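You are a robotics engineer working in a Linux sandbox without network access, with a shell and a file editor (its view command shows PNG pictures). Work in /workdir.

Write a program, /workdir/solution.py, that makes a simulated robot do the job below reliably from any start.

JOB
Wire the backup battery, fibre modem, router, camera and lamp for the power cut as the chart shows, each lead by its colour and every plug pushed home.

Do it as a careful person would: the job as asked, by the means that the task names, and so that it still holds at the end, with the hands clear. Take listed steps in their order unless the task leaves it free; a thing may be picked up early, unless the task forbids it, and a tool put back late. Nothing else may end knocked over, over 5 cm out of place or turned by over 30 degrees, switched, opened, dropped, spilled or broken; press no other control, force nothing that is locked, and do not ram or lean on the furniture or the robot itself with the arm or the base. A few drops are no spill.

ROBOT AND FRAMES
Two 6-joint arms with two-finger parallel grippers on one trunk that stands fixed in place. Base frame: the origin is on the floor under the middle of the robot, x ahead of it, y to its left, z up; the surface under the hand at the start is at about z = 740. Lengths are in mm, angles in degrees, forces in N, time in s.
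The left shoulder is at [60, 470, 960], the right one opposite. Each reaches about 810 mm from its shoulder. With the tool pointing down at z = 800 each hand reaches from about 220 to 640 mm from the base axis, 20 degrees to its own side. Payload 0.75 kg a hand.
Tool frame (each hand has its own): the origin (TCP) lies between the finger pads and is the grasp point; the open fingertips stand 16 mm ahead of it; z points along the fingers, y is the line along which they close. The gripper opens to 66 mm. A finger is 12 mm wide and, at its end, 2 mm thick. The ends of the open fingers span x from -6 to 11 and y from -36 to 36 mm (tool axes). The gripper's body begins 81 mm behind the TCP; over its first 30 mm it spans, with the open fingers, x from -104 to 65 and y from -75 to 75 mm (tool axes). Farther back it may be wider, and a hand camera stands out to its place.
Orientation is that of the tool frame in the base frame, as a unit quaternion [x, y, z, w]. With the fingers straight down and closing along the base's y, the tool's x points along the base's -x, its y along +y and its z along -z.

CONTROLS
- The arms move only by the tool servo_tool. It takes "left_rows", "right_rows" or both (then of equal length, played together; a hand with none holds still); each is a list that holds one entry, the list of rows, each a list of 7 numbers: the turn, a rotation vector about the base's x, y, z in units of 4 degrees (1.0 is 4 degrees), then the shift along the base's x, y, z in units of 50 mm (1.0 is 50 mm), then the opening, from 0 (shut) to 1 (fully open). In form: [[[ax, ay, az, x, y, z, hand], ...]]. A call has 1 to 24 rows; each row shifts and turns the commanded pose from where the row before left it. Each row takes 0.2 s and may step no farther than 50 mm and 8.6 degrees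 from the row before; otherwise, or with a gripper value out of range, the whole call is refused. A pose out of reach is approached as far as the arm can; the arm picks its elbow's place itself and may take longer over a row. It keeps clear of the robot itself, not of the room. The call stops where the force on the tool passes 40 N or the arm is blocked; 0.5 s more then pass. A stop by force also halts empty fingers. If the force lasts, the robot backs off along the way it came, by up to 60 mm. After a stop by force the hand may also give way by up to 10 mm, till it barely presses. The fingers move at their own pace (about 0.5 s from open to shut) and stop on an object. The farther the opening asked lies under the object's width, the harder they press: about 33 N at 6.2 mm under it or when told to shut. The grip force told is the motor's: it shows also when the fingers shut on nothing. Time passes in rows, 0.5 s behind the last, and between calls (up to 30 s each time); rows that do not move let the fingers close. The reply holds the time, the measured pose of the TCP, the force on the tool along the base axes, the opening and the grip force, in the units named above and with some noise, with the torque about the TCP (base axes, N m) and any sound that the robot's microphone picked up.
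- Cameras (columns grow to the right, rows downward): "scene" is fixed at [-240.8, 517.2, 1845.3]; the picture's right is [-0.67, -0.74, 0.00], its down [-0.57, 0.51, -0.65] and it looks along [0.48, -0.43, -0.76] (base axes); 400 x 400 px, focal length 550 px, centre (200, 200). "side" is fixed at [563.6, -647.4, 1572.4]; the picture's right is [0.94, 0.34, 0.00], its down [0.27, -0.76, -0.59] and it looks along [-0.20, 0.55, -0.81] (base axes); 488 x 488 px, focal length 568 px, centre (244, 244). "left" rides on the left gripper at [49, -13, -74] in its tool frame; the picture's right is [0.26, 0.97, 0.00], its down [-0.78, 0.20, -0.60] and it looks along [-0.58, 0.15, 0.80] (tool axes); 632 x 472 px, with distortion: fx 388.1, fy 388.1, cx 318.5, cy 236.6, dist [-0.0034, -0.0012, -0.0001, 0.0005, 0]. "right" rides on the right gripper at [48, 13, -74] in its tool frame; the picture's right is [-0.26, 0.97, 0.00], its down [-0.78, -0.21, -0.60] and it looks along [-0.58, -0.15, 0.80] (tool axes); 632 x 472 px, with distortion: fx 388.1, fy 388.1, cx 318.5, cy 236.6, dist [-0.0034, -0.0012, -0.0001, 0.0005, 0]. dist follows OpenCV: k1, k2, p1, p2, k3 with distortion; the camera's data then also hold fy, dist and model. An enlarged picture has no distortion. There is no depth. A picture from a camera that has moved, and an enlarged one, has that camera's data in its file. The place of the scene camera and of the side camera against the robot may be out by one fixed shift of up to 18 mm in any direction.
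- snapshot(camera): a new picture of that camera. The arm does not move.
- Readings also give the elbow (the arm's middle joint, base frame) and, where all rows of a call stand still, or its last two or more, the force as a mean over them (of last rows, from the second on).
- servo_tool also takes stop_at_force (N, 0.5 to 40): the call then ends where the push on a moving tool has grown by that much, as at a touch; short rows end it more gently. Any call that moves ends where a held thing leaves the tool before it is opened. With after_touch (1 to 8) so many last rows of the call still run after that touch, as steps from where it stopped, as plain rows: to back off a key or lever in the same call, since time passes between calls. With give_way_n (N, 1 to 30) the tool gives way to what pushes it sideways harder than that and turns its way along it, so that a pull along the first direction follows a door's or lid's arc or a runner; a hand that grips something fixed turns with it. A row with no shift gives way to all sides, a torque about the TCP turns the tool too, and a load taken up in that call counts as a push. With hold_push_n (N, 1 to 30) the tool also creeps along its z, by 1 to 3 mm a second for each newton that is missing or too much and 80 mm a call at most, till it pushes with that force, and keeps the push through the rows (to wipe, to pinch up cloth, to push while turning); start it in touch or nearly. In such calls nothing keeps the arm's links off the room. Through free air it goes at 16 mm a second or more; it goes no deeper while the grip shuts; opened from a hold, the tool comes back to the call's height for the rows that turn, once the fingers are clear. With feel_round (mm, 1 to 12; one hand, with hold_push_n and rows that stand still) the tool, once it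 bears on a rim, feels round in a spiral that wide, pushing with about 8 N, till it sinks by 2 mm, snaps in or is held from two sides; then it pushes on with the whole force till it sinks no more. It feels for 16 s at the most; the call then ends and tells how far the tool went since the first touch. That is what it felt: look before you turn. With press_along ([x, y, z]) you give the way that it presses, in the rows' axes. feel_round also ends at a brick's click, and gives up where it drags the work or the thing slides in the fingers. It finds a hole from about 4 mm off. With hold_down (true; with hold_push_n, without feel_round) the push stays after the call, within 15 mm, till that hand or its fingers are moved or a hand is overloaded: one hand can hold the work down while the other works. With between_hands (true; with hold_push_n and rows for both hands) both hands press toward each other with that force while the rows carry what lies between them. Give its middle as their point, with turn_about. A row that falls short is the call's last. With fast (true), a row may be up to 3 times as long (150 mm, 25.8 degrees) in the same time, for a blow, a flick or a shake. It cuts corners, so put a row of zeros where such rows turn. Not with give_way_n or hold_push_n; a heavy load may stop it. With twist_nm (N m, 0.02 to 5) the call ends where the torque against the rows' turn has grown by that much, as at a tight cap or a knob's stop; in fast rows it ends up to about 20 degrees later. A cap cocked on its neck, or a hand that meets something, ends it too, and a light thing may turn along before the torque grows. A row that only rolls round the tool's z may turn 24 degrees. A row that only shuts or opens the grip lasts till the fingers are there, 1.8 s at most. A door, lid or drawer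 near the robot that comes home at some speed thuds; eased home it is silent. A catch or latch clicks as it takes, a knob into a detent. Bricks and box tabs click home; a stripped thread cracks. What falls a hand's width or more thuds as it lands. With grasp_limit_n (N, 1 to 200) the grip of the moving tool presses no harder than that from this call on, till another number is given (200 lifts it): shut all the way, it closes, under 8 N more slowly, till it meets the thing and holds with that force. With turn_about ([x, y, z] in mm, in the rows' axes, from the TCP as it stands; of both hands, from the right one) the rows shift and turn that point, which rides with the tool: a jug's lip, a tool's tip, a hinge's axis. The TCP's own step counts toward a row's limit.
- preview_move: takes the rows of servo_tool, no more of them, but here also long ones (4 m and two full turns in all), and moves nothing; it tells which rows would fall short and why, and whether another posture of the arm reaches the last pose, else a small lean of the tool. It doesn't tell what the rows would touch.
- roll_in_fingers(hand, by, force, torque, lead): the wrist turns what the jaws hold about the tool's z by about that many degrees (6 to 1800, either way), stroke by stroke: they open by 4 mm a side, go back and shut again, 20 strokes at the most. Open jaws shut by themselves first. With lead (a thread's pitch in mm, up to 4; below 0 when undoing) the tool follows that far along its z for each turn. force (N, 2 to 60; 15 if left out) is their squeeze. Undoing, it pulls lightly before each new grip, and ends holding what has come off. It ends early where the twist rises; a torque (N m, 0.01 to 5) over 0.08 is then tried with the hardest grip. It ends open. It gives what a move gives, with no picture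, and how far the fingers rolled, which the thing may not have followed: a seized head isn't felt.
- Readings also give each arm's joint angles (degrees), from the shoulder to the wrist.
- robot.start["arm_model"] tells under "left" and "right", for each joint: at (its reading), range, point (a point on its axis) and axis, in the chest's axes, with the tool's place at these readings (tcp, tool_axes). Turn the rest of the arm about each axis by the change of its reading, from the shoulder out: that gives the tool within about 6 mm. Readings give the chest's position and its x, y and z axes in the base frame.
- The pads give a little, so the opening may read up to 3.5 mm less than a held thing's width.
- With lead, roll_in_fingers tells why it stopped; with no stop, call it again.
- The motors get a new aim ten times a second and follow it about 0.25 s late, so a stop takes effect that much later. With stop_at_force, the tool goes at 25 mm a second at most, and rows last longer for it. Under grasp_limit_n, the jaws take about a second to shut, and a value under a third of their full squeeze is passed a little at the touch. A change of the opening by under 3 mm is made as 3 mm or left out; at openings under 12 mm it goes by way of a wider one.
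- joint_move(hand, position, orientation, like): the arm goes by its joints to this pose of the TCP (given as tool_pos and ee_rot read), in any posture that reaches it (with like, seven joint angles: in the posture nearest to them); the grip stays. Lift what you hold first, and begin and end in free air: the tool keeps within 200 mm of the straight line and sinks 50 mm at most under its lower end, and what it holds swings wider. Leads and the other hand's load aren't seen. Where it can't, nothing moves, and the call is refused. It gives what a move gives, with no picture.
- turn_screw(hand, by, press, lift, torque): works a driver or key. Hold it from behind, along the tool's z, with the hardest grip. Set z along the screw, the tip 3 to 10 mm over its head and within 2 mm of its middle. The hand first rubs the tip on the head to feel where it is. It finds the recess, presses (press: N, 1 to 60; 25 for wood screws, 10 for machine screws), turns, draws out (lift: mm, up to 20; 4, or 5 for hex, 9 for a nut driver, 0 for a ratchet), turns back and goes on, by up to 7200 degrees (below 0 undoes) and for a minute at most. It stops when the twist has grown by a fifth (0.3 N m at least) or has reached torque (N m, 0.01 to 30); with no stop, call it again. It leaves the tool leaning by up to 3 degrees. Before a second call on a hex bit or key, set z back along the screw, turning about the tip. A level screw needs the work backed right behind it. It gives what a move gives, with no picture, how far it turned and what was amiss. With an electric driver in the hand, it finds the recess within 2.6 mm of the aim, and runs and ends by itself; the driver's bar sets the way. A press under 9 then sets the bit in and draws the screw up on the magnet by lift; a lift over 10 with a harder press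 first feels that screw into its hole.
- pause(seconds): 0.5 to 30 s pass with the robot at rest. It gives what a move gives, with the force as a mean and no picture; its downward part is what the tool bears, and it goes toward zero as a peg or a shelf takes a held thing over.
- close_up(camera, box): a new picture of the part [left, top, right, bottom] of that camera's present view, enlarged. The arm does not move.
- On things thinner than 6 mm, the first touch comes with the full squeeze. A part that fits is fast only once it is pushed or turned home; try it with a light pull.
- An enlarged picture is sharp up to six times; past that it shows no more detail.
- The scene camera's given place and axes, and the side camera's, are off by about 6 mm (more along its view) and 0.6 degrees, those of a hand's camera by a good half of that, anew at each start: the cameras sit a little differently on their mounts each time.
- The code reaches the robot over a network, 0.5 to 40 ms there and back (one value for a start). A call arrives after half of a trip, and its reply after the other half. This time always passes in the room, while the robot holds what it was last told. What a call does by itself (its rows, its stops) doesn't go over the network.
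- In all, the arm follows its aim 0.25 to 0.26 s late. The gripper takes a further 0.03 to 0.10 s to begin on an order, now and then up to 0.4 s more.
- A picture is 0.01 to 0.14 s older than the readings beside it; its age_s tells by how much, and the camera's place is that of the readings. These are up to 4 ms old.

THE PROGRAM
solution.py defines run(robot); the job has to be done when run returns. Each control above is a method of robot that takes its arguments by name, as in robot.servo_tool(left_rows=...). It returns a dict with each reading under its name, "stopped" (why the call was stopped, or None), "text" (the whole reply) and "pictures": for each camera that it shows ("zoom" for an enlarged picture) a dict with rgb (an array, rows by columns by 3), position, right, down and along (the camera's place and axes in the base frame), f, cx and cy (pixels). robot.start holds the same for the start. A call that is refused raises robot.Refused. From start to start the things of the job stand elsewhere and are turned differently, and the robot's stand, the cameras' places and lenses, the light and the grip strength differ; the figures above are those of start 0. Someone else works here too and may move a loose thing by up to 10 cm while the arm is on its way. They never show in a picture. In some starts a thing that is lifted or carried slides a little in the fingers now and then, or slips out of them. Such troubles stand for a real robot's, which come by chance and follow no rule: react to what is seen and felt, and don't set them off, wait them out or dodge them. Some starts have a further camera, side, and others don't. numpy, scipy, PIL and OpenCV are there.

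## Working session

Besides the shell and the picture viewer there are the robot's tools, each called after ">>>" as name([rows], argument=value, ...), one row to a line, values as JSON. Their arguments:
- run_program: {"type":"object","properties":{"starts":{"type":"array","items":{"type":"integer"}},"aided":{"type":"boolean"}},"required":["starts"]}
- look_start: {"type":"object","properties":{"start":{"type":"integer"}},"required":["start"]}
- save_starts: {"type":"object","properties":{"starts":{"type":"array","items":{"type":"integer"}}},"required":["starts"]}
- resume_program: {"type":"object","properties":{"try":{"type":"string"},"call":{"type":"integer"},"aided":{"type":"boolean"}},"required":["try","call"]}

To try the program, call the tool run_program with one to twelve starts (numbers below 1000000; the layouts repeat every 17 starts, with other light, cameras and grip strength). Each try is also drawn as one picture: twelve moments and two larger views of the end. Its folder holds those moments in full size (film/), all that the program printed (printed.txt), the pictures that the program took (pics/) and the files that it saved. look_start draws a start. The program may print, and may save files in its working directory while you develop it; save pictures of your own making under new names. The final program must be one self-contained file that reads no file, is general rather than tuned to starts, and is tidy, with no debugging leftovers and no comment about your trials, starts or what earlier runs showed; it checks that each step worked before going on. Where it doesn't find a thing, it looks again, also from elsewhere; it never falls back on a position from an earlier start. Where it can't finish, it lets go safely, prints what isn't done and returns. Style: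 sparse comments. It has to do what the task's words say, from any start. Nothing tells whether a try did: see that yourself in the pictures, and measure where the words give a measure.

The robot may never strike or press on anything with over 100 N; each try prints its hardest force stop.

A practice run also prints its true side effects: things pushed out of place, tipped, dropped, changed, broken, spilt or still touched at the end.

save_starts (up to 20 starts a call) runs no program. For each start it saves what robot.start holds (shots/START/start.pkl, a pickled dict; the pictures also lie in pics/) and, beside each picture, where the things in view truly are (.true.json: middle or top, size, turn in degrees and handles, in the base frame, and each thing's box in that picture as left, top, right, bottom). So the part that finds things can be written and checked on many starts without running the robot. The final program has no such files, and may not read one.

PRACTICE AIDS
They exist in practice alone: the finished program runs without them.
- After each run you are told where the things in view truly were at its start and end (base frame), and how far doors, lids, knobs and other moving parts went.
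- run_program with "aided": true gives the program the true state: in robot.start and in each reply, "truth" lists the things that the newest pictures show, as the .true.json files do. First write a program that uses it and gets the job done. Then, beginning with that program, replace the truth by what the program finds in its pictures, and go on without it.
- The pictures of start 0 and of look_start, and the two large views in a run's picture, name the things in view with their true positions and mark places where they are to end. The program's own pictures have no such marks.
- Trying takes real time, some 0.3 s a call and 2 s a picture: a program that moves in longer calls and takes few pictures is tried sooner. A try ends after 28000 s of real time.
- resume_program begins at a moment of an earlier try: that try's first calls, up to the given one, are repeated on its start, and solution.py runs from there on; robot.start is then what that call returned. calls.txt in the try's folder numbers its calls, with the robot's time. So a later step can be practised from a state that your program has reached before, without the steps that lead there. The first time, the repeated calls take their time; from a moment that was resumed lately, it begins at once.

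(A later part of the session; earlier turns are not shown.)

```bash
cd /workdir && ls && wc -l src/*.py && cat build.py && cat ed.py
```

```text
an1.py
an2.py
an3.py
an4.py
an5.py
ba.py
ba2.py
board1.pkl
board1.py
board2.py
build.py
cal1.py
cal_s0.pkl
dbg.py
ed.py
exp
fv.py
gauge.pkl
gf.py
gp.py
gv.py
ins.pkl
kin.py
lg.py
lib.py
m.py
mkcal.py
montage.py
montage2.py
mp.py
off.py
ov.py
pics
pl.py
pv.py
runs
shots
sight.pkl
sm.py
solution.py
src
src_old1
src_old2
src_old3
src_old4
src_old5
start0
t1.py
t10.py
t11.py
t12.py
t13.py
t14.py
t15.py
t16.py
t17.py
t2.py
t20.py
t21.py
t22.py
t23.py
t24.py
t25.py
t26.py
t27.py
t28.py
t3.py
t30.py
t31.py
t32.py
t33.py
t34.py
t35.py
t36.py
t37.py
t38.py
t39.py
t4.py
t40.py
t41.py
t42.py
t5.py
t6.py
t7.py
t8.py
t9.py
tr.py
v
  131 src/a_base.py
  290 src/b_arm.py
  146 src/c_board.py
   57 src/d_space.py
  230 src/e_table.py
  373 src/f_plan.py
  483 src/g_job.py
 1710 total
#!/usr/bin/env python3
# build.py final | dev [extra files]
import sys,glob,re
mode=sys.argv[1]
text=''.join(open(f).read() for f in sorted(glob.glob('/workdir/src/*.py')))
if mode=='final':
    text=''.join(l for l in text.splitlines(True) if not l.rstrip().endswith('#D'))
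else:
    text+='\n\n'+open('/workdir/dbg.py').read()
    for f in sys.argv[2:]: text+='\n\n'+open(f).read()
open('/workdir/lib.py' if mode=='lib' else '/workdir/solution.py','w').write(text)
def sub(f,a,b):
    t=open(f).read(); assert t.count(a)==1,(f,a,t.count(a)); open(f,'w').write(t.replace(a,b))
def cut(f,a,b,new):
    t=open(f).read(); i=t.index(a); j=t.index(b,i) if b else len(t); open(f,'w').write(t[:i]+new+t[j:])
A,B,C,D,E,F,G=[f'/workdir/src/{n}.py' for n in 'a_base b_arm c_board d_space e_table f_plan g_job'.split()]
```

```bash
cd /workdir && cat src/a_base.py src/b_arm.py
```

```text
"""Wires the backup battery, fibre modem, router, camera and lamp as the chart shows.

Lengths are in mm. Board frame: the origin is on the table under the middle of the
devices' front faces, x leads into the sockets, y runs left along the board, z is up.
"""
import itertools
from collections import Counter, namedtuple

import cv2
import numpy as np
from scipy.optimize import least_squares, minimize
from scipy.spatial.transform import Rotation

UP = np.array([0., 0., 1.])
NOMINAL_TABLE = 740.
SOCKET_HEIGHT = 40.

# y of the middle, width, depth, height, and the grey of the case and of its lettering
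Device = namedtuple('Device', 'y width depth height shade ink')
DEVICES = {
    'FIBRE': Device(318, 100, 80, 68, .95, 0),
    'ROUTER': Device(158, 155, 100, 68, .12, 1),
    'BACKUP': Device(-42, 195, 105, 91, .55, 1),
    'CAMERA': Device(-217, 94, 75, 68, .95, 0),
    'LAMP': Device(-335, 70, 70, 68, .75, 0),
}
Socket = namedtuple('Socket', 'device label y kind colour')
SOCKETS = [
    Socket('FIBRE', 'LAN', 23, 'network', 'yellow'),
    Socket('FIBRE', '9V', -23, 'barrel', 'red'),
    Socket('ROUTER', 'WAN', 46, 'network', 'yellow'),
    Socket('ROUTER', '12V', 0, 'barrel', 'black'),
    Socket('ROUTER', 'LAN', -46, 'network', 'blue'),
    Socket('BACKUP', '9V', 69, 'barrel', 'red'),
    Socket('BACKUP', '12V', 23, 'barrel', 'black'),
    Socket('BACKUP', 'USB A', -23, 'usb-a', 'white'),
    Socket('BACKUP', 'USB B', -69, 'usb-a', 'green'),
    Socket('CAMERA', 'LAN', 23, 'network', 'blue'),
    Socket('CAMERA', '5V', -23, 'usb-c', 'white'),
    Socket('LAMP', '5V', 0, 'usb-c', 'green'),
]
# body and metal tip as length, width, height; the socket's mouth as width, height
Kind = namedtuple('Kind', 'body tip mouth round')
KINDS = {
    'network': Kind((23, 14, 12), (14, 11.7, 8), (12.7, 9), False),
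    'barrel': Kind((24, 12, 12), (10, 5.5, 5.5), (6.5, 6.5), True),
    'usb-a': Kind((23, 17, 10), (10, 12, 4.5), (13, 5.5), False),
    'usb-c': Kind((21, 13, 9), (7, 8.3, 2.6), (9.3, 3.6), False),
}
LEAD_LENGTHS = {'yellow': 390, 'red': 522, 'black': 429, 'blue': 558, 'white': 426, 'green': 475}


def place_of(socket):
    return DEVICES[socket.device].y + socket.y


def mate_of(socket):
    return next(other for other in SOCKETS if other.colour == socket.colour and other != socket)


class Trouble(Exception):
    """A step did not work."""


def turn(vector):
    return Rotation.from_rotvec(vector).as_matrix()


def turn_between(start, end):
    return Rotation.from_matrix(end @ start.T).as_rotvec()


def turn_about(axis, angle):
    x, y, z = axis
    cross = np.array([[0, -z, y], [z, 0, -x], [-y, x, 0]])
    return np.eye(3) + np.sin(angle) * cross + (1 - np.cos(angle)) * cross @ cross


def angle_about(axis, a, b):
    return np.arctan2(np.linalg.det([axis, a, b]), a @ b - (axis @ a) * (axis @ b))


def heading(yaw, pitch=0., roll=0.):
    """Axes whose x points toward yaw, raised by pitch, and rolled about the level line (degrees)."""
    yaw, pitch, roll = np.radians([yaw, pitch, roll])
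    return turn_about(UP, yaw) @ turn_about((1, 0, 0), roll) @ turn_about((0, 1, 0), -pitch)


def hand_axes(yaw, pitch, roll=0.):
    """Fingers down, then raised toward yaw by pitch; the camera looks toward yaw."""
    return heading(yaw, pitch, roll) * [-1, 1, -1]


def folded(roll):
    """A roll within 90 degrees either way; a plug looks the same after half a turn."""
    return (roll + 90) % 180 - 90


def unit(vector):
    return np.asarray(vector) / np.linalg.norm(vector)


class Pose:
    def __init__(self, p, R):
        self.p, self.R = np.asarray(p, float), R

    def __matmul__(self, other):
        return Pose(self(other.p), self.R @ other.R)

    def __call__(self, points):
        return np.asarray(points) @ self.R.T + self.p

    def local(self, points):
        return (np.asarray(points) - self.p) @ self.R

    def inverse(self):
        return Pose(-self.p @ self.R, self.R.T)

    def shifted(self, step):
        return Pose(self.p + step, self.R)

    def varied(self, change):
        """Shifted along and turned about its own axes (mm, degrees)."""
        return self @ Pose(change[:3], turn(np.radians(change[3:])))

    def toward(self, other, share):
        return Pose(self.p + share * (other.p - self.p), turn(share * turn_between(self.R, other.R)) @ self.R)

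    @property
    def yaw(self):
        return np.degrees(np.arctan2(self.R[1, 0], self.R[0, 0]))


JOINTS = [0, 1, 3, 4, 5, 6]
FRICTION = np.radians([.25, .55, .4, .15, .08, .3])
STIFFNESS = np.array([64., 280, 260, 45, 120, 10])
USUAL_SAG, SAG_SPREAD = np.radians([[0, .6, -.9, 0, 0, 0], [1, 1.8, 3.5, 2.7, 2.5, 3.3]])
FULL_OPENING = 66.
MOST_LAG = 68.
# how large the errors tend to be: joint offsets, joint flex under weight, the camera's shift and turn, the shoulder's shift
ARM_ERRORS = np.r_[[3.] * 6, [.001, .3, .3, .5, .5, .001], [6.] * 3, [.4] * 3, [1.5] * 3]


class Arm:
    """One arm, commanded in joint space so that offsets, sag and friction can be made up for."""

    def __init__(self, robot, side):
        self.robot, self.side = robot, side
        self.sign = 1 if side == 'left' else -1
        start = robot.start
        model, chest = start['arm_model'][side], np.array(start['chest position'])
        self.zero = np.radians(model['at'])[JOINTS]
        self.limits = np.radians(model['range'])[JOINTS]
        self.points = np.array(model['point'])[JOINTS] + chest
        self.axes = np.array([unit(model['axis'][j]) for j in JOINTS])
        self.tool_zero = Pose(model['tcp'] + chest, Rotation.from_matrix(np.array(model['tool_axes']).T).as_matrix())
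        self.heard_snap = self.heard_pop = self.stopped = False
        self.read(start)
        picture = start['pictures'][side]
        axes = Rotation.from_matrix(np.transpose([picture[name] for name in ('right', 'down', 'along')])).as_matrix()
        self.rated_mount = self.chain(self.q)[0].inverse() @ Pose(picture['position'], axes)
        self.lens, self.picture_size = lens_of(picture), np.array(picture['rgb'].shape[1::-1])
        self.set_errors(np.zeros(len(ARM_ERRORS)))
        self.command, self.sag, self.opening = self.q.copy(), np.zeros(6), min(self.width, FULL_OPENING)
        self.load = np.zeros((0, 3))

    def set_errors(self, errors):
        self.errors, self.offset, self.flex = errors, np.radians(errors[:6]), np.radians(errors[6:12]) / 300
        self.mount, self.shoulder_shift = self.rated_mount.varied(errors[12:18]), errors[18:]

    def chain(self, q):
        """The tool's pose and Jacobian."""
        R, t, axes, points = np.eye(3), np.zeros(3), [], []
        for axis, point, angle in zip(self.axes, self.points, q - self.zero):
            axes.append(R @ axis)
            points.append(R @ point + t)
            R = R @ turn_about(axis, angle)
            t = points[-1] - R @ point
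        tool = Pose(t, R) @ self.tool_zero
        return tool, np.vstack([np.cross(axes, tool.p - points).T, np.transpose(axes)])

    def solve(self, pose):
        """Joint readings that put the tool at a pose, with the wrist bent down if it can be; None if out of reach."""
        a, (shoulder, elbow, wrist) = self.axes, self.points[[1, 2, 4]]
        reach = pose(self.tool_zero.local(wrist)) - shoulder - self.shoulder_shift
        upper, fore, fingers = shoulder - elbow, wrist - elbow, self.tool_zero.R[:, 2]
        cosine = (upper @ upper + fore @ fore - reach @ reach) / (2 * np.linalg.norm(upper) * np.linalg.norm(fore))
        if abs(cosine) > .995:
            return None
        bend, along = angle_about(a[2], upper, fore), a[3] * np.sign(a[3] @ fore)
        t0 = angle_about(a[0], wrist - shoulder, reach)
        t2 = np.sign(bend) * np.arccos(cosine) - bend
        t1 = angle_about(a[1], turn_about(a[2], t2) @ fore - upper, turn_about(a[0], -t0) @ reach)
        rest = (turn_about(a[0], t0) @ turn_about(a[1], t1) @ turn_about(a[2], t2)).T @ pose.R @ self.tool_zero.R.T
        tilt = angle_about(a[4], along, fingers)
        for way in (np.sign(tilt), -np.sign(tilt)):
            t4 = way * np.arccos(np.clip(along @ rest @ fingers, -1, 1)) - tilt
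            t3 = angle_about(a[3], turn_about(a[4], t4) @ fingers, rest @ fingers)
            t5 = angle_about(a[5], a[4], (turn_about(a[3], t3) @ turn_about(a[4], t4)).T @ rest @ a[4])
            q = (self.zero + [t0, t1, t2, t3, t4, t5] - self.offset + np.pi) % (2 * np.pi) - np.pi
            if abs(q[3]) < np.radians(140):
                return q

    def slack(self, pose):
        """How many degrees a pose keeps from the joints' limits and from a straight elbow or wrist."""
        q = self.solve(pose)
        if q is None:
            return -90.
        room = np.degrees(np.minimum(q - self.limits[:, 0], self.limits[:, 1] - q))
        _, _, elbow, twist, wrist, _ = np.degrees(q)
        if wrist < 0:
            return min(room.min() - 2, 166 - elbow, -5 - wrist, wrist + 35, 40 - abs(twist), 3)
        return min(room.min() - 2, 158 - elbow, elbow - 20, wrist - 6, 140 - abs(twist))

    def long_way_round(self, start, end):
        """Whether the wrist's limit makes it turn against the short way between two poses."""
        halfway = self.chain((self.solve(start) + self.solve(end)) / 2)[0]
        return np.linalg.norm(turn_between(halfway.R, start.toward(end, .5).R)) > np.pi / 2

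    def read(self, reply):
        q = np.radians(reply[self.side + '_joint angles'])[JOINTS]
        tool, jacobian = self.chain(q)
        told = Rotation.from_quat(reply[self.side + '_ee_rot']).as_matrix()
        weight = np.repeat([1 / .08, 1 / .0007], 3)
        miss = np.r_[reply[self.side + '_tool_pos'] - tool.p, turn_between(tool.R, told)] * weight
        self.q = q + np.linalg.lstsq(np.vstack([jacobian * weight[:, None], np.eye(6) / .001]), np.r_[miss, np.zeros(6)])[0]
        sounds = reply.get('text', '').partition('heard:')[2]
        self.force, self.width = np.array(reply[self.side + '_wrist_force']), reply[self.side + '_gripper_width']
        self.heard_snap |= 'snap' in sounds
        self.heard_pop |= 'pop' in sounds

    def tool(self, q=None, levers=None):
        """Where the tool truly is at these joint readings."""
        q = self.q if q is None else q
        levers = self.chain(q)[1][2] if levers is None else levers
        return self.chain(q + self.offset + self.flex * levers)[0].shifted(self.shoulder_shift)

    def joints_for(self, pose):
        q = self.solve(pose)
        if q is None:
            raise Trouble('a pose is out of reach')
        tool, jacobian = self.tool(q), self.chain(q + self.offset)[1]
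        return q + np.linalg.lstsq(jacobian, np.r_[pose.p - tool.p, turn_between(tool.R, pose.R)], rcond=1e-5)[0]

    def between(self, start, end, step):
        """Joint angles after start up to end, in steps that fit a row."""
        a, b = self.chain(start)[0], self.chain(end)[0]
        count = int(1 + max(np.linalg.norm(b.p - a.p) / step, np.degrees(np.abs(end - start).sum()) / 16,
                            np.degrees(np.linalg.norm(turn_between(a.R, b.R))) / 6.5))
        return [start + (end - start) * k / count for k in range(1, count + 1)]

    def route(self, poses, step=35., q=None):
        """A joint path along straight lines through the poses; awkward stretches are bridged by the joints."""
        path = [self.q if q is None else q]
        start = self.tool(path[0])
        for pose in poses:
            count = int(1 + max(np.linalg.norm(pose.p - start.p) / step, np.linalg.norm(turn_between(start.R, pose.R)) / .11))
            stops = [start.toward(pose, k / count) for k in range(1, count)]
            stops, last = [self.joints_for(stop) for stop in stops if self.slack(stop) > 0], self.joints_for(pose)
            for stop in [stop for stop in stops if np.sign(path[-1][4]) == np.sign(stop[4]) == np.sign(last[4])] + [last]:
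                path += self.between(path[-1], stop, step * 1.2)
            start = pose
        return path

    def send(self, commands):
        """Plays joint commands as rows; raises Trouble if the arm was held up."""
        commands = [q for a, b in zip([self.command] + commands, commands) for q in self.between(a, b, 45)]
        for first in range(0, len(commands), 24):
            batch = commands[first:first + 24]
            poses = [self.chain(q)[0] for q in [self.command] + batch]
            rows = np.array([[*np.degrees(turn_between(a.R, b.R)) / 4, *(b.p - a.p) / 50, self.opening / FULL_OPENING]
                             for a, b in zip(poses, poses[1:])])
            reply = self.robot.servo_tool(**{self.side + '_rows': [rows.round(9).tolist()]})
            self.read(reply)
            self.command = batch[-1]
            note(self, reply)  #D
            if reply['stopped'] or 'out of reach' in reply['text']:
                self.sag = USUAL_SAG + np.clip(self.sag - USUAL_SAG, -SAG_SPREAD / 3, SAG_SPREAD / 3)
                self.command, self.stopped = self.q + self.sag, True
                raise Trouble(f'the {self.side} arm was held up: {reply["stopped"] or "out of reach"}')

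    def handy(self, pose):
        """Whether a pose is in reach without the wrist swinging round."""
        q = self.solve(pose)
        return q is not None and np.abs(q - self.q).max() < np.radians(100)

    def move(self, *poses, step=35.):
        if not all(map(self.handy, poses)):
            raise Trouble(f'the {self.side} wrist would have to swing round')
        self.follow(self.route(poses, step))

    def follow(self, path):
        """Leads each joint by its friction the way it turns, and learns how far it sags."""
        lead, commands = self.command - self.q - self.sag, []
        for before, q in zip(path, path[1:]):
            way = np.sign(q - before) * (np.abs(q - before) > FRICTION * .05)
            lead = np.where(way, way * FRICTION, lead)
            commands.append(q + self.sag + lead)
        if len(commands) == 1:
            commands.insert(0, (self.command + commands[0]) / 2)
        self.send(commands + commands[-1:])
        moved = (self.q - path[0]) * np.sign(lead) > np.radians([.05, .05, .05, .15, .15, .2])
        self.sag = np.where(moved | (np.abs(self.q - path[0]) > .02), self.command - self.q - lead, self.sag)

    def resync(self):
        """A stop leaves the command only roughly known; in free air a move by the joints sets it exactly."""
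        if self.stopped:
            q = self.q  #D
            self.command = self.q + USUAL_SAG
            pose, like = self.chain(self.command)[0], np.insert(np.degrees(self.command), 2, 0)
            self.read(self.robot.joint_move(hand=self.side, position=pose.p.tolist(), like=like.tolist(),
                                            orientation=Rotation.from_matrix(pose.R).as_quat().tolist()))
            print('   resync', np.degrees(self.sag), np.degrees(self.command - self.q), np.degrees(self.q - q))  #D
            self.sag, self.stopped = self.command - self.q, False

    def nudge(self, step):
        """Shifts the command without turning it; the arm follows turns only in coarse steps."""
        goal, q = self.chain(self.command)[0].shifted(step), self.command
        for _ in range(4):
            tool, jacobian = self.chain(q)
            q = q + np.linalg.solve(jacobian, np.r_[goal.p - tool.p, turn_between(tool.R, goal.R)])
        self.send([q, q])

    def glide(self, point, target, direction, distances):
        """Steers a point on the tool along a line, stopping at these distances from a target. Returns how far off the line it ends."""
        for distance in distances:
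            error = target - self.tool()(point)
            ahead = error @ direction
            self.nudge(direction * np.clip(ahead - distance, .3, 2.2 + .6 * max(distance, 0)) + .7 * (error - ahead * direction))
        return np.linalg.norm(np.cross(target - self.tool()(point), direction))

    def bend(self, point, direction, force, capped=True):
        """How far to command the joints beyond their place to press along a direction through a point on the tool.
        What the soft first joint cannot give is made up by a slight side load."""
        tool, jacobian = self.chain(self.q + self.offset)
        levers = jacobian[:3].T + np.cross(jacobian[3:].T, tool.R @ point)
        straight, sideways = (levers @ way / 1000 / STIFFNESS for way in (direction * force, np.cross(UP, direction)))
        most = MOST_LAG / max(np.linalg.norm(levers[0]), 610) if capped else np.inf
        return straight - sideways * (straight[0] - np.clip(straight[0], -most, most)) / sideways[0]

    def grip(self, opening):
        self.opening = min(opening, FULL_OPENING)
        self.send([self.command] * 3)

    def look(self):
        return View(self, self.robot.snapshot(camera=self.side)['pictures'][self.side])

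    def zoom(self, points):
        """An enlarged picture that holds the points."""
        size = self.picture_size
        pixels = project(self.lens, (self.tool() @ self.mount).local(points))
        share = np.clip((np.ptp(pixels, axis=0) / size).max(), 1 / 6, 1)
        corner = np.clip((pixels.min(0) + pixels.max(0) - share * size) / 2, 0, (1 - share) * size)
        box = np.r_[corner, corner + share * size].round(1).tolist()
        return View(self, self.robot.close_up(camera=self.side, box=box)['pictures']['zoom'])

    def aim(self, target, distance, axes, row=0.):
        """The tool pose from which the camera sees the target; row is its angle above the picture's middle."""
        ray = self.mount.R @ unit([0, np.tan(np.radians(row)), 1])
        return Pose(target - axes @ (self.mount.p + ray * distance), axes)


FINGER_OUTLINE = np.array([(-1.3, 0, 15.6), (8.4, 0, 15.6), (-1.3, 1.4, 15.6), (8.4, 1.4, 15.6), (-27, 6.5, -58), (-27, 20, -58),
                           (23, 2.5, -58), (23, 34.5, -58), (0, 30, -72)])
Lens = namedtuple('Lens', 'focal centre dist')


def lens_of(picture):
    return Lens(np.array([picture['f'], picture.get('fy', picture['f'])]),
                np.array([picture['cx'], picture['cy']]) - .5, np.array(picture.get('dist', np.zeros(5))))


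def project(lens, points):
    k1, k2, p1, p2, k3 = lens.dist
    depth = np.maximum(points[..., 2], 1)
    x, y = points[..., 0] / depth, points[..., 1] / depth
    r2 = np.minimum(x * x + y * y, 3)
    gain = 1 + r2 * (k1 + r2 * (k2 + r2 * k3))
    bent = np.stack([x * gain + 2 * p1 * x * y + p2 * (r2 + 2 * x * x), y * gain + 2 * p2 * x * y + p1 * (r2 + 2 * y * y)], -1)
    return bent * lens.focal + lens.centre


def like_wood(rgb):
    red, green, blue = np.moveaxis(rgb + 8., -1, 0)
    return (red > 1.3 * green) & (red < 2.3 * green) & (green > 1.25 * blue)


class View:
    """A hand camera's picture with the joint readings that it was taken at."""

    def __init__(self, arm, picture):
        self.arm, self.q, self.rgb = arm, arm.q.copy(), np.ascontiguousarray(picture['rgb'])
        self.lens, self.width, self.levers = lens_of(picture), arm.width, arm.chain(self.q)[1][2]
        self.grey = cv2.cvtColor(self.rgb, cv2.COLOR_RGB2GRAY).astype(np.float32)
        self.wood = np.median(np.r_[self.rgb[like_wood(self.rgb), 0], 80.])
        self.call = getattr(arm.robot, 'calls', 0)  #D
        self.update()

    def update(self):
        self.tool = self.arm.tool(self.q, self.levers)
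        self.camera = self.tool @ self.arm.mount

    def pixels(self, points):
        return project(self.lens, self.camera.local(points))

    def sample(self, image, points, outside=0):
        where = self.pixels(points).astype(np.float32)
        return cv2.remap(image, where, None, cv2.INTER_LINEAR, borderValue=outside)

    def scale(self, point, direction):
        """Pixels per mm along a direction."""
        return np.linalg.norm(self.pixels(point + direction) - self.pixels(point))

    def finger_mask(self, margin, sides=(1, -1)):
        """The pixels that the fingers cover, with a margin in mm; side 1 is the finger next to the camera."""
        mask = np.zeros(self.grey.shape, np.uint8)
        for side in sides:
            finger = (FINGER_OUTLINE[:, None] + corners((-margin, margin) * 3) + [0, self.width / 2, 0]).reshape(-1, 3)
            pixels = project(self.lens._replace(dist=np.zeros(5)), self.arm.mount.local(finger * [1, -side * self.arm.sign, 1]))
            cv2.fillConvexPoly(mask, cv2.convexHull(pixels.round().astype(np.int32)), 1)
        return mask
```

```bash
cd /workdir && cat src/c_board.py src/d_space.py src/e_table.py
```

```text
LABEL_WIDTHS = {'LAN': 32.5, 'WAN': 37, '9V': 19, '12V': 28.5, '5V': 19, 'USB A': 36.5, 'USB B': 36.5}


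def face_grid(face, left, right, top, bottom, scale):
    """Points on an upright plane, as the pixels of a picture seen from the front."""
    y, z = np.meshgrid(np.arange(left, right - 1e-6, -1 / scale), np.arange(top, bottom - 1e-6, -1 / scale))
    return face(np.stack([0 * y, y, z], -1))


def draw_socket(socket, scale, half_width, top, bottom):
    """What a socket and its label look like from the front."""
    device, kind, fine = DEVICES[socket.device], KINDS[socket.kind], 4
    grid = face_grid(Pose(np.zeros(3), np.eye(3)), half_width + 1, -half_width - 1, top + 1, bottom - 1, scale * fine)
    y, z = grid[..., 1], grid[..., 2]
    width, height = kind.mouth
    edge = np.hypot(y, z) - width / 2 if kind.round else np.maximum(abs(y) - width / 2, abs(z) - height / 2)
    image = np.select([edge < 0, edge < .8], [0, .9], device.shade)
    text = np.zeros((120, 500), np.uint8)
    cv2.putText(text, socket.label, (20, 100), cv2.FONT_HERSHEY_SIMPLEX, 3, 1, 12)
    left, upper, columns, rows = cv2.boundingRect(text)
    column = left + columns * (.5 - y / LABEL_WIDTHS[socket.label])
    row = upper + rows * (.5 - (z - 17.5) / (8.8 if 'USB' in socket.label else 11.5))
    image[cv2.remap(text, column.astype(np.float32), row.astype(np.float32), cv2.INTER_NEAREST) > 0] = device.ink
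    border = int(scale * fine)
    return cv2.GaussianBlur(image.astype(np.float32), (0, 0), fine * .4)[border:-border:fine, border:-border:fine]


def best_match(image, template):
    """The best correlation and its (column, row) to a fraction of a pixel."""
    scores = cv2.matchTemplate(image, template, cv2.TM_CCOEFF_NORMED)
    _, best, _, (column, row) = cv2.minMaxLoc(scores)
    if not (0 < column < scores.shape[1] - 1 and 0 < row < scores.shape[0] - 1):
        return 0., np.zeros(2)
    lines = scores[row, column - 1:column + 2], scores[row - 1:row + 2, column]
    return best, np.array([column, row]) + [(a - c) / (2 * min(a + c - 2 * b, -1e-9)) for a, b, c in lines]


def match_socket(view, socket, face, margin, likeness=.8):
    """Where a socket that is expected at the origin of face appears on that plane, or None."""
    width, height = KINDS[socket.kind].mouth
    blur = [.7 / max(view.scale(face.p, face.R[:, k]), .01) for k in (1, 2)]
    if max(blur) > 1.6:
        return None
    with_label, mouth_alone = (20, 26, -8), (round(width / 2) + 3, round(height / 2) + 3, -round(height / 2) - 3)
    for box, reach, needed in [(with_label, margin, .62)] * (margin > 3) + [(mouth_alone, min(margin, 3), likeness)]:
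        half, top, bottom = box
        template = cv2.GaussianBlur(draw_socket(socket, 4, *box), (0, 0), 4 * blur[0], sigmaY=4 * blur[1])
        image = view.sample(view.grey, face_grid(face, half + reach, -half - reach, top + reach, bottom - reach, 4))
        score, place = best_match(image, template)
        if score < needed:
            return None
        face = face.shifted(face.R @ [0, *(reach - place / 4)])
    return face.p


def search_devices(view):
    """Tries distances and slants for the router's and the battery's faces. Returns score, name and pose."""
    templates = {name: cv2.GaussianBlur(np.hstack([draw_socket(socket, 1, 23, 26, -8)[:, :-1] for socket in SOCKETS
                                                   if socket.device == name]), (0, 0), .8) for name in ('ROUTER', 'BACKUP')}
    best, eye = (0, None, None), view.camera.p
    grain = np.random.default_rng(0).normal(0, 2, (121, 601)).astype(np.float32)
    for distance, yaw, roll in itertools.product(130 * 1.06 ** np.arange(20), (-9, -4.5, 0, 4.5, 9), (-8, -4, 0, 4, 8)):
        face = Pose([eye[0] + distance, eye[1], NOMINAL_TABLE + SOCKET_HEIGHT], heading(yaw, 0, roll))
        image = view.sample(view.grey, face_grid(face, 300, -300, 70, -50, 1)) + grain
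        for name, template in templates.items():
            score, (column, row) = best_match(image, template)
            if score > best[0]:
                best = score, name, Pose(face([0, 300 - column - template.shape[1] / 2, 70 - row - 26]), face.R)
    return best


class Board:
    """The board's pose, found together with the errors of the arms from many sightings of its sockets."""

    def __init__(self, arms):
        self.arms, self.sightings, self.filled = arms, [], set()
        self.pose, self.state = None, np.zeros(5 + len(DEVICES))

    def set_state(self, state):
        """x, y, z, yaw and roll of the board, then each device's shift along it."""
        self.state = state
        self.pose = Pose(state[:3], heading(state[3], 0, state[4]))

    def mouth(self, socket):
        y = place_of(socket) + self.state[5 + list(DEVICES).index(socket.device)]
        return Pose(self.pose([0, y, SOCKET_HEIGHT]), self.pose.R)

    def find(self, view):
        """Searches a picture for the router or the backup battery, with no knowledge of where they are."""
        score, name, face = search_devices(view)
        print('find', view.arm.side, name, score, face and face.p, face and face.yaw)  #D
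        if score < .5:
            return False
        places = {socket: match_socket(view, socket, face.shifted(face.R[:, 1] * socket.y), 6, .68)
                  for socket in SOCKETS if socket.device == name}
        found = [(view, socket, view.pixels(place)) for socket, place in places.items() if place is not None]
        if len(found) < 3:
            return False
        if self.pose is None:
            self.set_state(np.r_[face([0, -DEVICES[name].y, -SOCKET_HEIGHT]), face.yaw, np.zeros(1 + len(DEVICES))])
        self.sightings += found
        self.adjust()
        return True

    def observe(self, view, margin, sockets=SOCKETS):
        """Adds the sockets that a picture shows near where they are expected. Returns their number."""
        known = {socket for seen, socket, _ in self.sightings if seen is view}
        count = len(known)
        for socket in sockets:
            mouth = self.mouth(socket)
            inside = view.sample(np.ones_like(view.grey), mouth.p[None, None])[0, 0] > .9
            place = match_socket(view, socket, mouth, margin) if inside and socket not in known else None
            if place is not None:
                self.sightings.append((view, socket, view.pixels(place)))
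                count += 1
        return count

    def adjust(self):
        views = list({id(view): view for view, _, _ in self.sightings}.values())
        groups = [[(SOCKETS.index(socket), pixel) for seen, socket, pixel in self.sightings if seen is view] for view in views]
        groups = [(np.array([index for index, _ in group]), np.array([pixel for _, pixel in group])) for group in groups]
        count = len(ARM_ERRORS)
        spread = np.r_[ARM_ERRORS, ARM_ERRORS, [1e4, 1e4, 3, 1e4, .15], [1.] * len(DEVICES)]
        usual = np.zeros(len(spread))
        usual[2 * count + 2] = NOMINAL_TABLE

        def apply(x):
            for k, arm in enumerate(self.arms):
                arm.set_errors(x[count * k:count * (k + 1)])
            self.set_state(x[2 * count:])
            for view in views:
                view.update()

        def misses(x):
            apply(x)
            mouths = np.array([self.mouth(socket).p for socket in SOCKETS])
            errors = np.vstack([(view.pixels(mouths[index]) - pixels) * view.arm.lens.focal / view.lens.focal / .5
                                for view, (index, pixels) in zip(views, groups)])
            softened = errors / (1 + (errors ** 2).sum(1, keepdims=True) / 9) ** .25
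            return np.r_[softened.ravel(), (x - usual) / spread]

        fit = least_squares(misses, np.concatenate([arm.errors for arm in self.arms] + [self.state]), method='lm', xtol=1e-4, ftol=1e-3)
        apply(fit.x)
        self.fit = fit  #D


def device_boxes():
    boxes = [(0, device.depth, device.y - device.width / 2, device.y + device.width / 2, 0, device.height)
             for device in DEVICES.values()]
    router, camera, lamp = (DEVICES[name].y for name in ('ROUTER', 'CAMERA', 'LAMP'))
    return boxes + [(0, 115, -383, 383, 0, 26), (80, 100, router - 75, router + 75, 0, 130),
                    (16, 74, camera - 21, camera + 21, 0, 124), (17, 65, lamp - 23, lamp + 23, 145, 185),
                    (45, 65, lamp - 6, lamp + 6, 0, 160)]


# the devices, the chart behind them and the neighbouring work place, as x, y and z ranges in the board frame
FIXED_BOXES = device_boxes() + [(120, 400, -300, 400, 0, 330), (-300, 400, -900, -490, 0, 260)]
ROBOT_BODY = (-400, 168, -700, 700, 0, 905)


def corners(box):
    return np.array(list(itertools.product(box[0:2], box[2:4], box[4:6])), float)


def wire_frame(vertices):
    """Points along the edges and across the faces of a body with eight corners."""
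    steps = np.array([s for s in itertools.product(*[np.linspace(0, 1, 6)] * 3) if 0 in s or 1 in s])
    weights = np.array([np.prod(np.where(corner, steps, 1 - steps), 1) for corner in itertools.product((0, 1), repeat=3)])
    return weights.T @ np.asarray(vertices, float)


HAND_BODY = np.vstack([
    wire_frame(corners((-24, 24, -77, 77, -96, -69))), wire_frame(corners((38, 64, -25, 25, -93, -68))),
    wire_frame(corners((-38, 24, -26, 26, -225, -96))),
    wire_frame([(x, y, z) for (x, z) in ((-106, -98), (-116, -119), (-45, -117), (-70, -138)) for y in (-26, 26)])])
FINGER = np.vstack([wire_frame([(x, y, z) for z, xs, ys in pair for x in xs for y in ys]) for pair in (
    ((16, (-4, 6), (0, 2.5)), (-42, (-31, 33), (3, 24))), ((-42, (-31, 33), (3, 24)), (-69, (-22, 22), (4, 26))))])


def hand_points(opening):
    finger = FINGER + [0, opening / 2, 0]
    return np.vstack([HAND_BODY, finger, finger * [1, -1, 1]])


def distance_to_boxes(points, boxes):
    boxes = np.asarray(boxes, float)
    roughly = np.maximum(boxes[:, 0::2] - points.max(0), points.min(0) - boxes[:, 1::2]).max(1)
    if roughly.min() > 40:
        return 40
    boxes = boxes[roughly <= 40]
    gaps = np.maximum(boxes[:, 0::2] - points[:, None], points[:, None] - boxes[:, 1::2])
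    return min(40, (np.linalg.norm(np.maximum(gaps, 0), axis=2) + np.minimum(gaps.max(2), 0)).min())


def clearance(board, tool, opening, load=np.zeros((0, 3)), own=None):
    """How far a hand keeps from the devices, the plugs in all sockets but its own, and the robot's body."""
    boxes, points = list(FIXED_BOXES), tool(np.vstack([hand_points(opening), load]))
    for socket in board.filled - {own}:
        y = place_of(socket)
        boxes.append((-38, 0, y - 9, y + 9, SOCKET_HEIGHT - 7, SOCKET_HEIGHT + 6))
    return min(distance_to_boxes(board.pose.local(points), boxes), distance_to_boxes(points, [ROBOT_BODY]))


COLOURS = list(LEAD_LENGTHS)
UNSEEN, SHADED, BARE = -3, -2, -1
ROUNDING = 1.5
WOOD_TINT = np.float32([1, .58, .32])
HELD_SPREAD = np.array([1.2, .4, .7, 2, 3, 1.5])
LYING_SPREAD = np.array([3, 3, 1.5, 3, 3, 8])
SEATED_SPREAD = np.array([6, .8, .5, 1, 2, 3])
ZONE = (-278, -3, -500, 410)


def disc(radius):
    return cv2.getStructuringElement(cv2.MORPH_ELLIPSE, (2 * radius + 1,) * 2)


def zone_grid(height):
    x, y = np.meshgrid(np.arange(ZONE[0], ZONE[1]), np.arange(ZONE[2], ZONE[3]), indexing='ij')
    return np.stack([x, y, np.full(x.shape, height)], -1).astype(float)


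def colourfulness(rgb, colour, wood):
    """Above zero where a pixel is more like a lead of that colour than like wood of that brightness."""
    red, green, blue = np.moveaxis(np.log(rgb + 8.), -1, 0)
    light = red - np.log(wood + 8.)
    if colour == 'black':
        return np.minimum(-light - .6, np.minimum(.5 + red - green, .5 + red - blue))
    if colour == 'white':
        return np.minimum(np.minimum(blue - red + .5, light - .1), np.minimum(.2 + red - green, .25 + red - blue))
    if colour == 'yellow':
        return np.minimum(np.minimum(green - blue - .65, .29 - abs(red - green)), light + .1)
    if colour == 'red':
        return np.minimum(red - green - 1, light + .4)
    return np.minimum(blue - red - .35, blue - green) if colour == 'blue' else np.minimum(green - red - .2, green - blue)


def label_table(view, board, most_slant=1.5):
    """A picture as a map of the table at 1 mm a cell: the index of a lead's colour, BARE or UNSEEN."""
    grid = board.pose(zone_grid(5))
    rgb = view.sample(view.rgb, grid).astype(np.float32)
    free = 1 - view.finger_mask(1.5)
    for socket in board.filled:
        around = board.mouth(socket)(corners((-34, 0, -11, 11, -8, 8)))
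        if view.camera.local(around)[:, 2].min() > 20:
            cv2.fillConvexPoly(free, cv2.convexHull(view.pixels(around).round().astype(np.int32)), 0)
    free[:2] = free[-2:] = free[:, :2] = free[:, -2:] = 0
    ray = grid - view.camera.p
    seen = (view.sample(free, grid) > 0) & (np.linalg.norm(ray, axis=-1) < most_slant * -ray[..., 2])
    seen &= grid[..., 0] > ROBOT_BODY[1] + 15
    red = rgb[..., 0] + 8
    wooden, wood = (seen & like_wood(rgb)).astype(np.float32), np.full(red.shape, view.wood + 8, np.float32)
    for size in (30, 9):
        wooden *= red > .6 * wood
        wood = (cv2.GaussianBlur(red * wooden, (0, 0), size) + wood * .02) / (cv2.GaussianBlur(wooden, (0, 0), size) + .02)
    scores = np.array([colourfulness(rgb, colour, wood - 8) for colour in COLOURS])
    labels = np.where(seen, np.where(scores.max(0) > 0, scores.argmax(0), BARE), UNSEEN).astype(np.int8)
    contrast, black = np.linalg.norm(rgb - wood[..., None] * WOOD_TINT, axis=-1), labels == COLOURS.index('black')
    for index in range(len(COLOURS)):
        own = labels == index
        labels[own & (contrast < .5 * cv2.dilate(contrast * own, disc(2)))] = BARE
    beside = cv2.dilate(((labels >= 0) & ~black).astype(np.uint8), disc(4)) > 0
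    neutral = cv2.erode((black & (red < 1.8 * (rgb[..., 2] + 8))).astype(np.uint8), np.ones((2, 2)))
    labels[black & beside & (cv2.dilate(neutral, disc(1)) == 0)] = SHADED
    return labels


def plug_template(kind, yaw, radius):
    """Weights for a plug seen from above, about the middle of its body: positive on it, negative around it."""
    length, width, _ = KINDS[kind].body
    x, y = np.mgrid[-radius:radius + 1, -radius:radius + 1]
    along, across = np.moveaxis(np.stack([x, y], -1) @ heading(yaw)[:2, :2], -1, 0)
    behind = -along - length / 2
    body = (abs(along) < length / 2) & (abs(across) < width / 2 + .5)
    tail = (behind >= 0) & (behind < 16) & (abs(across) < np.where(behind < 10, 3, 2))
    around = (abs(across) < width / 2 + 7) & (along < length / 2 + 14) & (behind < 12) & ~body & ~tail
    around &= (along < 0) | (abs(across) > KINDS[kind].tip[1] / 2 + 1) | (along > length / 2 + KINDS[kind].tip[0] + 1)
    ahead = (along > length / 2 + 2) & (along < length / 2 + 16) & (abs(across) < 3)
    flanks = body & (abs(across) > 3)
    return (.75 * flanks / flanks.sum() + .25 * tail / tail.sum() - around / around.sum() - .1 * ahead / ahead.sum()).astype(np.float32)


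# pose: at the body's front face, with x along the plug; roll: how far the plug is rolled about that x from lying flat
Plug = namedtuple('Plug', 'score colour kind pose roll', defaults=(0.,))


def height_of(plug):
    _, width, height = KINDS[plug.kind].body
    return width * abs(np.sin(np.radians(plug.roll))) + height * abs(np.cos(np.radians(plug.roll)))


def resting(plug, **changes):
    """A plug of another kind or roll in the same place on the table."""
    other = plug._replace(**changes)
    return other._replace(pose=plug.pose.shifted(UP * (height_of(other) - height_of(plug)) / 2))


def find_plugs(labels, colour, board, radius=30):
    """The plugs of one colour on a map, best first."""
    own = labels == COLOURS.index(colour)
    doubtful = (labels == UNSEEN) | (labels >= 0) | ((labels == SHADED) & (colour == 'black'))
    evidence = np.pad(np.where(own, 1, .3 * doubtful).astype(np.float32), radius + 8, constant_values=.3)
    thick = cv2.morphologyEx(own.astype(np.uint8), cv2.MORPH_OPEN, disc(3))
    fullness = cv2.blur(thick.astype(np.float32), (13, 13))
    kinds, found = {socket.kind for socket in SOCKETS if socket.colour == colour}, []
    templates = {(kind, yaw): plug_template(kind, yaw, radius) for kind in kinds for yaw in range(-180, 180, 6)}
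    for _ in range(12):
        row, column = np.unravel_index(fullness.argmax(), fullness.shape)
        if fullness[row, column] < .4:
            break
        cv2.circle(fullness, (int(column), int(row)), 14, 0, -1)
        patch = evidence[row:row + 2 * radius + 17, column:column + 2 * radius + 17]
        matches = {key: cv2.minMaxLoc(cv2.matchTemplate(patch, template, cv2.TM_CCORR)) for key, template in templates.items()}
        (kind, yaw), (_, score, _, (right, down)) = max(matches.items(), key=lambda match: match[1][1])
        length, _, height = KINDS[kind].body
        middle = Pose([row + down - 8 + ZONE[0], column + right - 8 + ZONE[2], height / 2], heading(yaw))
        found.append(Plug(score, colour, kind, board.pose @ middle.shifted(middle.R[:, 0] * length / 2)))
    found.sort(key=lambda plug: -plug.score)
    return [plug for k, plug in enumerate(found) if plug.score > .5 and all(apart(plug, other) for other in found[:k])]


def apart(one, other):
    offset = other.pose.local(one.pose([-11, 0, 0])) + [11, 0, 0]
    return abs(offset[0]) > 19 or abs(offset[1]) > 10


def plug_parts(kind):
    """The vertices of a plug's body and of its boot; x points along the plug from the body's front face."""
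    (length, width, height), rounding = KINDS[kind].body, ROUNDING
    angles = np.linspace(0, 2 * np.pi, 32, endpoint=False) + .01
    ring = np.c_[0 * angles, np.cos(angles), np.sin(angles)]
    core = ring * (width / 2 - rounding) if KINDS[kind].round else np.sign(ring) * [0, width / 2 - rounding, height / 2 - rounding]
    body = [core + rounding * np.cos(slope) * ring + [end + way * rounding * (np.sin(slope) - 1), 0, 0]
            for end, way in ((0, 1), (-length, -1)) for slope in np.radians([0, 30, 60, 90])]
    return np.vstack(body), np.vstack([ring * 3.5 - [length, 0, 0], ring * 2.5 - [length + 10, 0, 0]])


def outline(view, pose, kind):
    """Points on a plug's visible outline, in its own frame, and the outward directions there in the picture."""
    parts = plug_parts(kind)
    pixels = [view.pixels(pose(part)).astype(np.float32) for part in parts]
    scale, points, normals = view.lens.focal[0] / view.camera.local(pose.p)[2], [], []
    for k, part in enumerate(parts):
        order = cv2.convexHull(pixels[k], returnPoints=False)[:, 0]
        order = np.r_[order, order[0]]
        steps = np.diff(pixels[k][order], axis=0)
        way = np.r_[0, np.cumsum(np.linalg.norm(steps, axis=1))]
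        stops = np.arange(0, way[-1], .7 * scale)
        places = np.transpose([np.interp(stops, way, coordinate) for coordinate in part[order].T])
        tangents = steps[np.searchsorted(way, stops, 'right') - 1]
        other = cv2.convexHull(pixels[1 - k])
        free = np.array([cv2.pointPolygonTest(other, tuple(pixel), True) < -.8 * scale for pixel in view.pixels(pose(places))])
        free &= places[:, 0] > -KINDS[kind].body[0] - 9
        points.append(places[free])
        normals.append(tangents[free, ::-1] * [1, -1])
    normals = np.vstack(normals)
    return np.vstack(points), normals / np.linalg.norm(normals, axis=1, keepdims=True), scale


def find_edges(view, pose, colour, kind, reach):
    """Looks across a plug's outline, up to reach mm, for the place where its colour ends."""
    points, normals, scale = outline(view, pose, kind)
    pixels, step = view.pixels(pose(points)), max(.08, .4 / scale)
    side = int(max(.5, 2 / scale) / step)
    offsets = np.arange(-int(reach / step) - side, int(reach / step) + side + 1) * step
    lines = (pixels[:, None] + normals[:, None] * offsets[:, None] * scale).astype(np.float32)
    hidden = cv2.remap(view.finger_mask(.3, (1, -1) if colour == 'black' else (1,)), lines, None, cv2.INTER_NEAREST, borderValue=1)
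    profiles = cv2.remap(cv2.GaussianBlur(view.rgb.astype(np.float32), (0, 0), max(.7, .12 * scale)), lines, None, cv2.INTER_LINEAR)
    likeness = np.tanh(colourfulness(profiles, colour, view.wood) / .25)
    slope = np.linalg.norm(np.gradient(np.sqrt(profiles + 8), axis=1), axis=2)
    drop = likeness[:, :-2 * side] - likeness[:, 2 * side:]
    drop[likeness[:, :-2 * side] < -.3] = 0
    merit = np.clip(drop, 0, .8) * slope[:, side:-side] * (1 - .5 * (offsets[side:-side] / reach) ** 2)
    rows, best = np.arange(len(points)), merit.argmax(1) + side
    visible = hidden[:, len(offsets) // 2] == 0
    found = visible & (drop[rows, best - side] > .35) & (hidden[rows, best] == 0)
    before, peak, after = (slope[rows, best + k] for k in (-1, 0, 1))
    shift = offsets[best] + step * np.clip((before - after) / (2 * np.minimum(before + after - 2 * peak, -1e-6)), -1, 1)
    return points[found], normals[found] / scale, (pixels + normals * shift[:, None] * scale)[found], visible.sum()


def fit_plug(views, plug, spread, reaches=(4, 2.5, 1.5, .8), first_change=np.zeros(6)):
    """Fits a plug's outline in the pictures. Spread tells how well it is known beforehand (mm and degrees about its
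    middle); the new score is the share of its outline that is seen in place."""
    middle, change = Pose([-KINDS[plug.kind].body[0] / 2, 0, 0], np.eye(3)), np.zeros(6)
    roll = Pose(np.zeros(3), heading(0, 0, plug.roll))

    def moved(change):
        return plug.pose @ middle.varied(first_change + change) @ middle.inverse()

    def gaps(change):
        pose = moved(change) @ roll
        return [((view.pixels(pose(points)) - places) * normals).sum(1) for view, (points, normals, places, _) in zip(views, edges)]

    def misses(change):
        errors = np.concatenate(gaps(change)) / (.2 * reach)
        return np.r_[.5 * errors / np.sqrt(1 + errors ** 2), change / spread]

    for reach in reaches:
        edges = [find_edges(view, moved(change) @ roll, plug.colour, plug.kind, reach) for view in views]
        change = least_squares(misses, change, x_scale=spread, xtol=1e-3, ftol=1e-4).x
    score = min((abs(gap) < .45).sum() / max(edge[3], 20) for gap, edge in zip(gaps(change), edges))
    show_fit(views, plug._replace(score=score, pose=moved(change)), first_change + change, edges)  #D
    return plug._replace(score=score, pose=moved(change))


def fit_lying(views, plug, spread, reaches):
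    """Fits a plug on the table; if that goes badly, also as rolled over in other ways."""
    def fit(guess):
        if KINDS[guess.kind].round:
            return fit_plug(views, guess, spread, reaches)
        fitted = fit_plug(views, guess, np.r_[spread[:3], 4 if abs(guess.roll) < 10 else 12, spread[4:]], reaches)
        tilt = np.degrees(np.arctan2(*fitted.pose.R[2, 1:]))
        return fitted._replace(pose=fitted.pose.varied(np.r_[0, 0, 0, -tilt, 0, 0]), roll=folded(guess.roll + tilt))

    best = fit(plug)
    for roll in (0, 90, 40, -40):
        if best.score < .7 and not KINDS[plug.kind].round and abs(folded(roll - plug.roll)) > 15:
            other = fit(resting(plug, roll=roll))
            best = other if other.score > best.score + (.15 if roll else 0) else best
    return best


def fit_held(view, plug):
    """Fits a plug between the fingers, where it may sit askew or have slid."""
    best = plug._replace(score=-1)
    for shift, pitch in ((0, 0), (3, 0), (-3, 0), (0, 10), (0, -10)):
        if best.score < .9:
            other = fit_plug([view], best, HELD_SPREAD, (3, 2, 1.2, .8), np.array([shift, 0, 0, 0, pitch, 0]))
            best = other if other.score > best.score + .06 else best
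    return best
```

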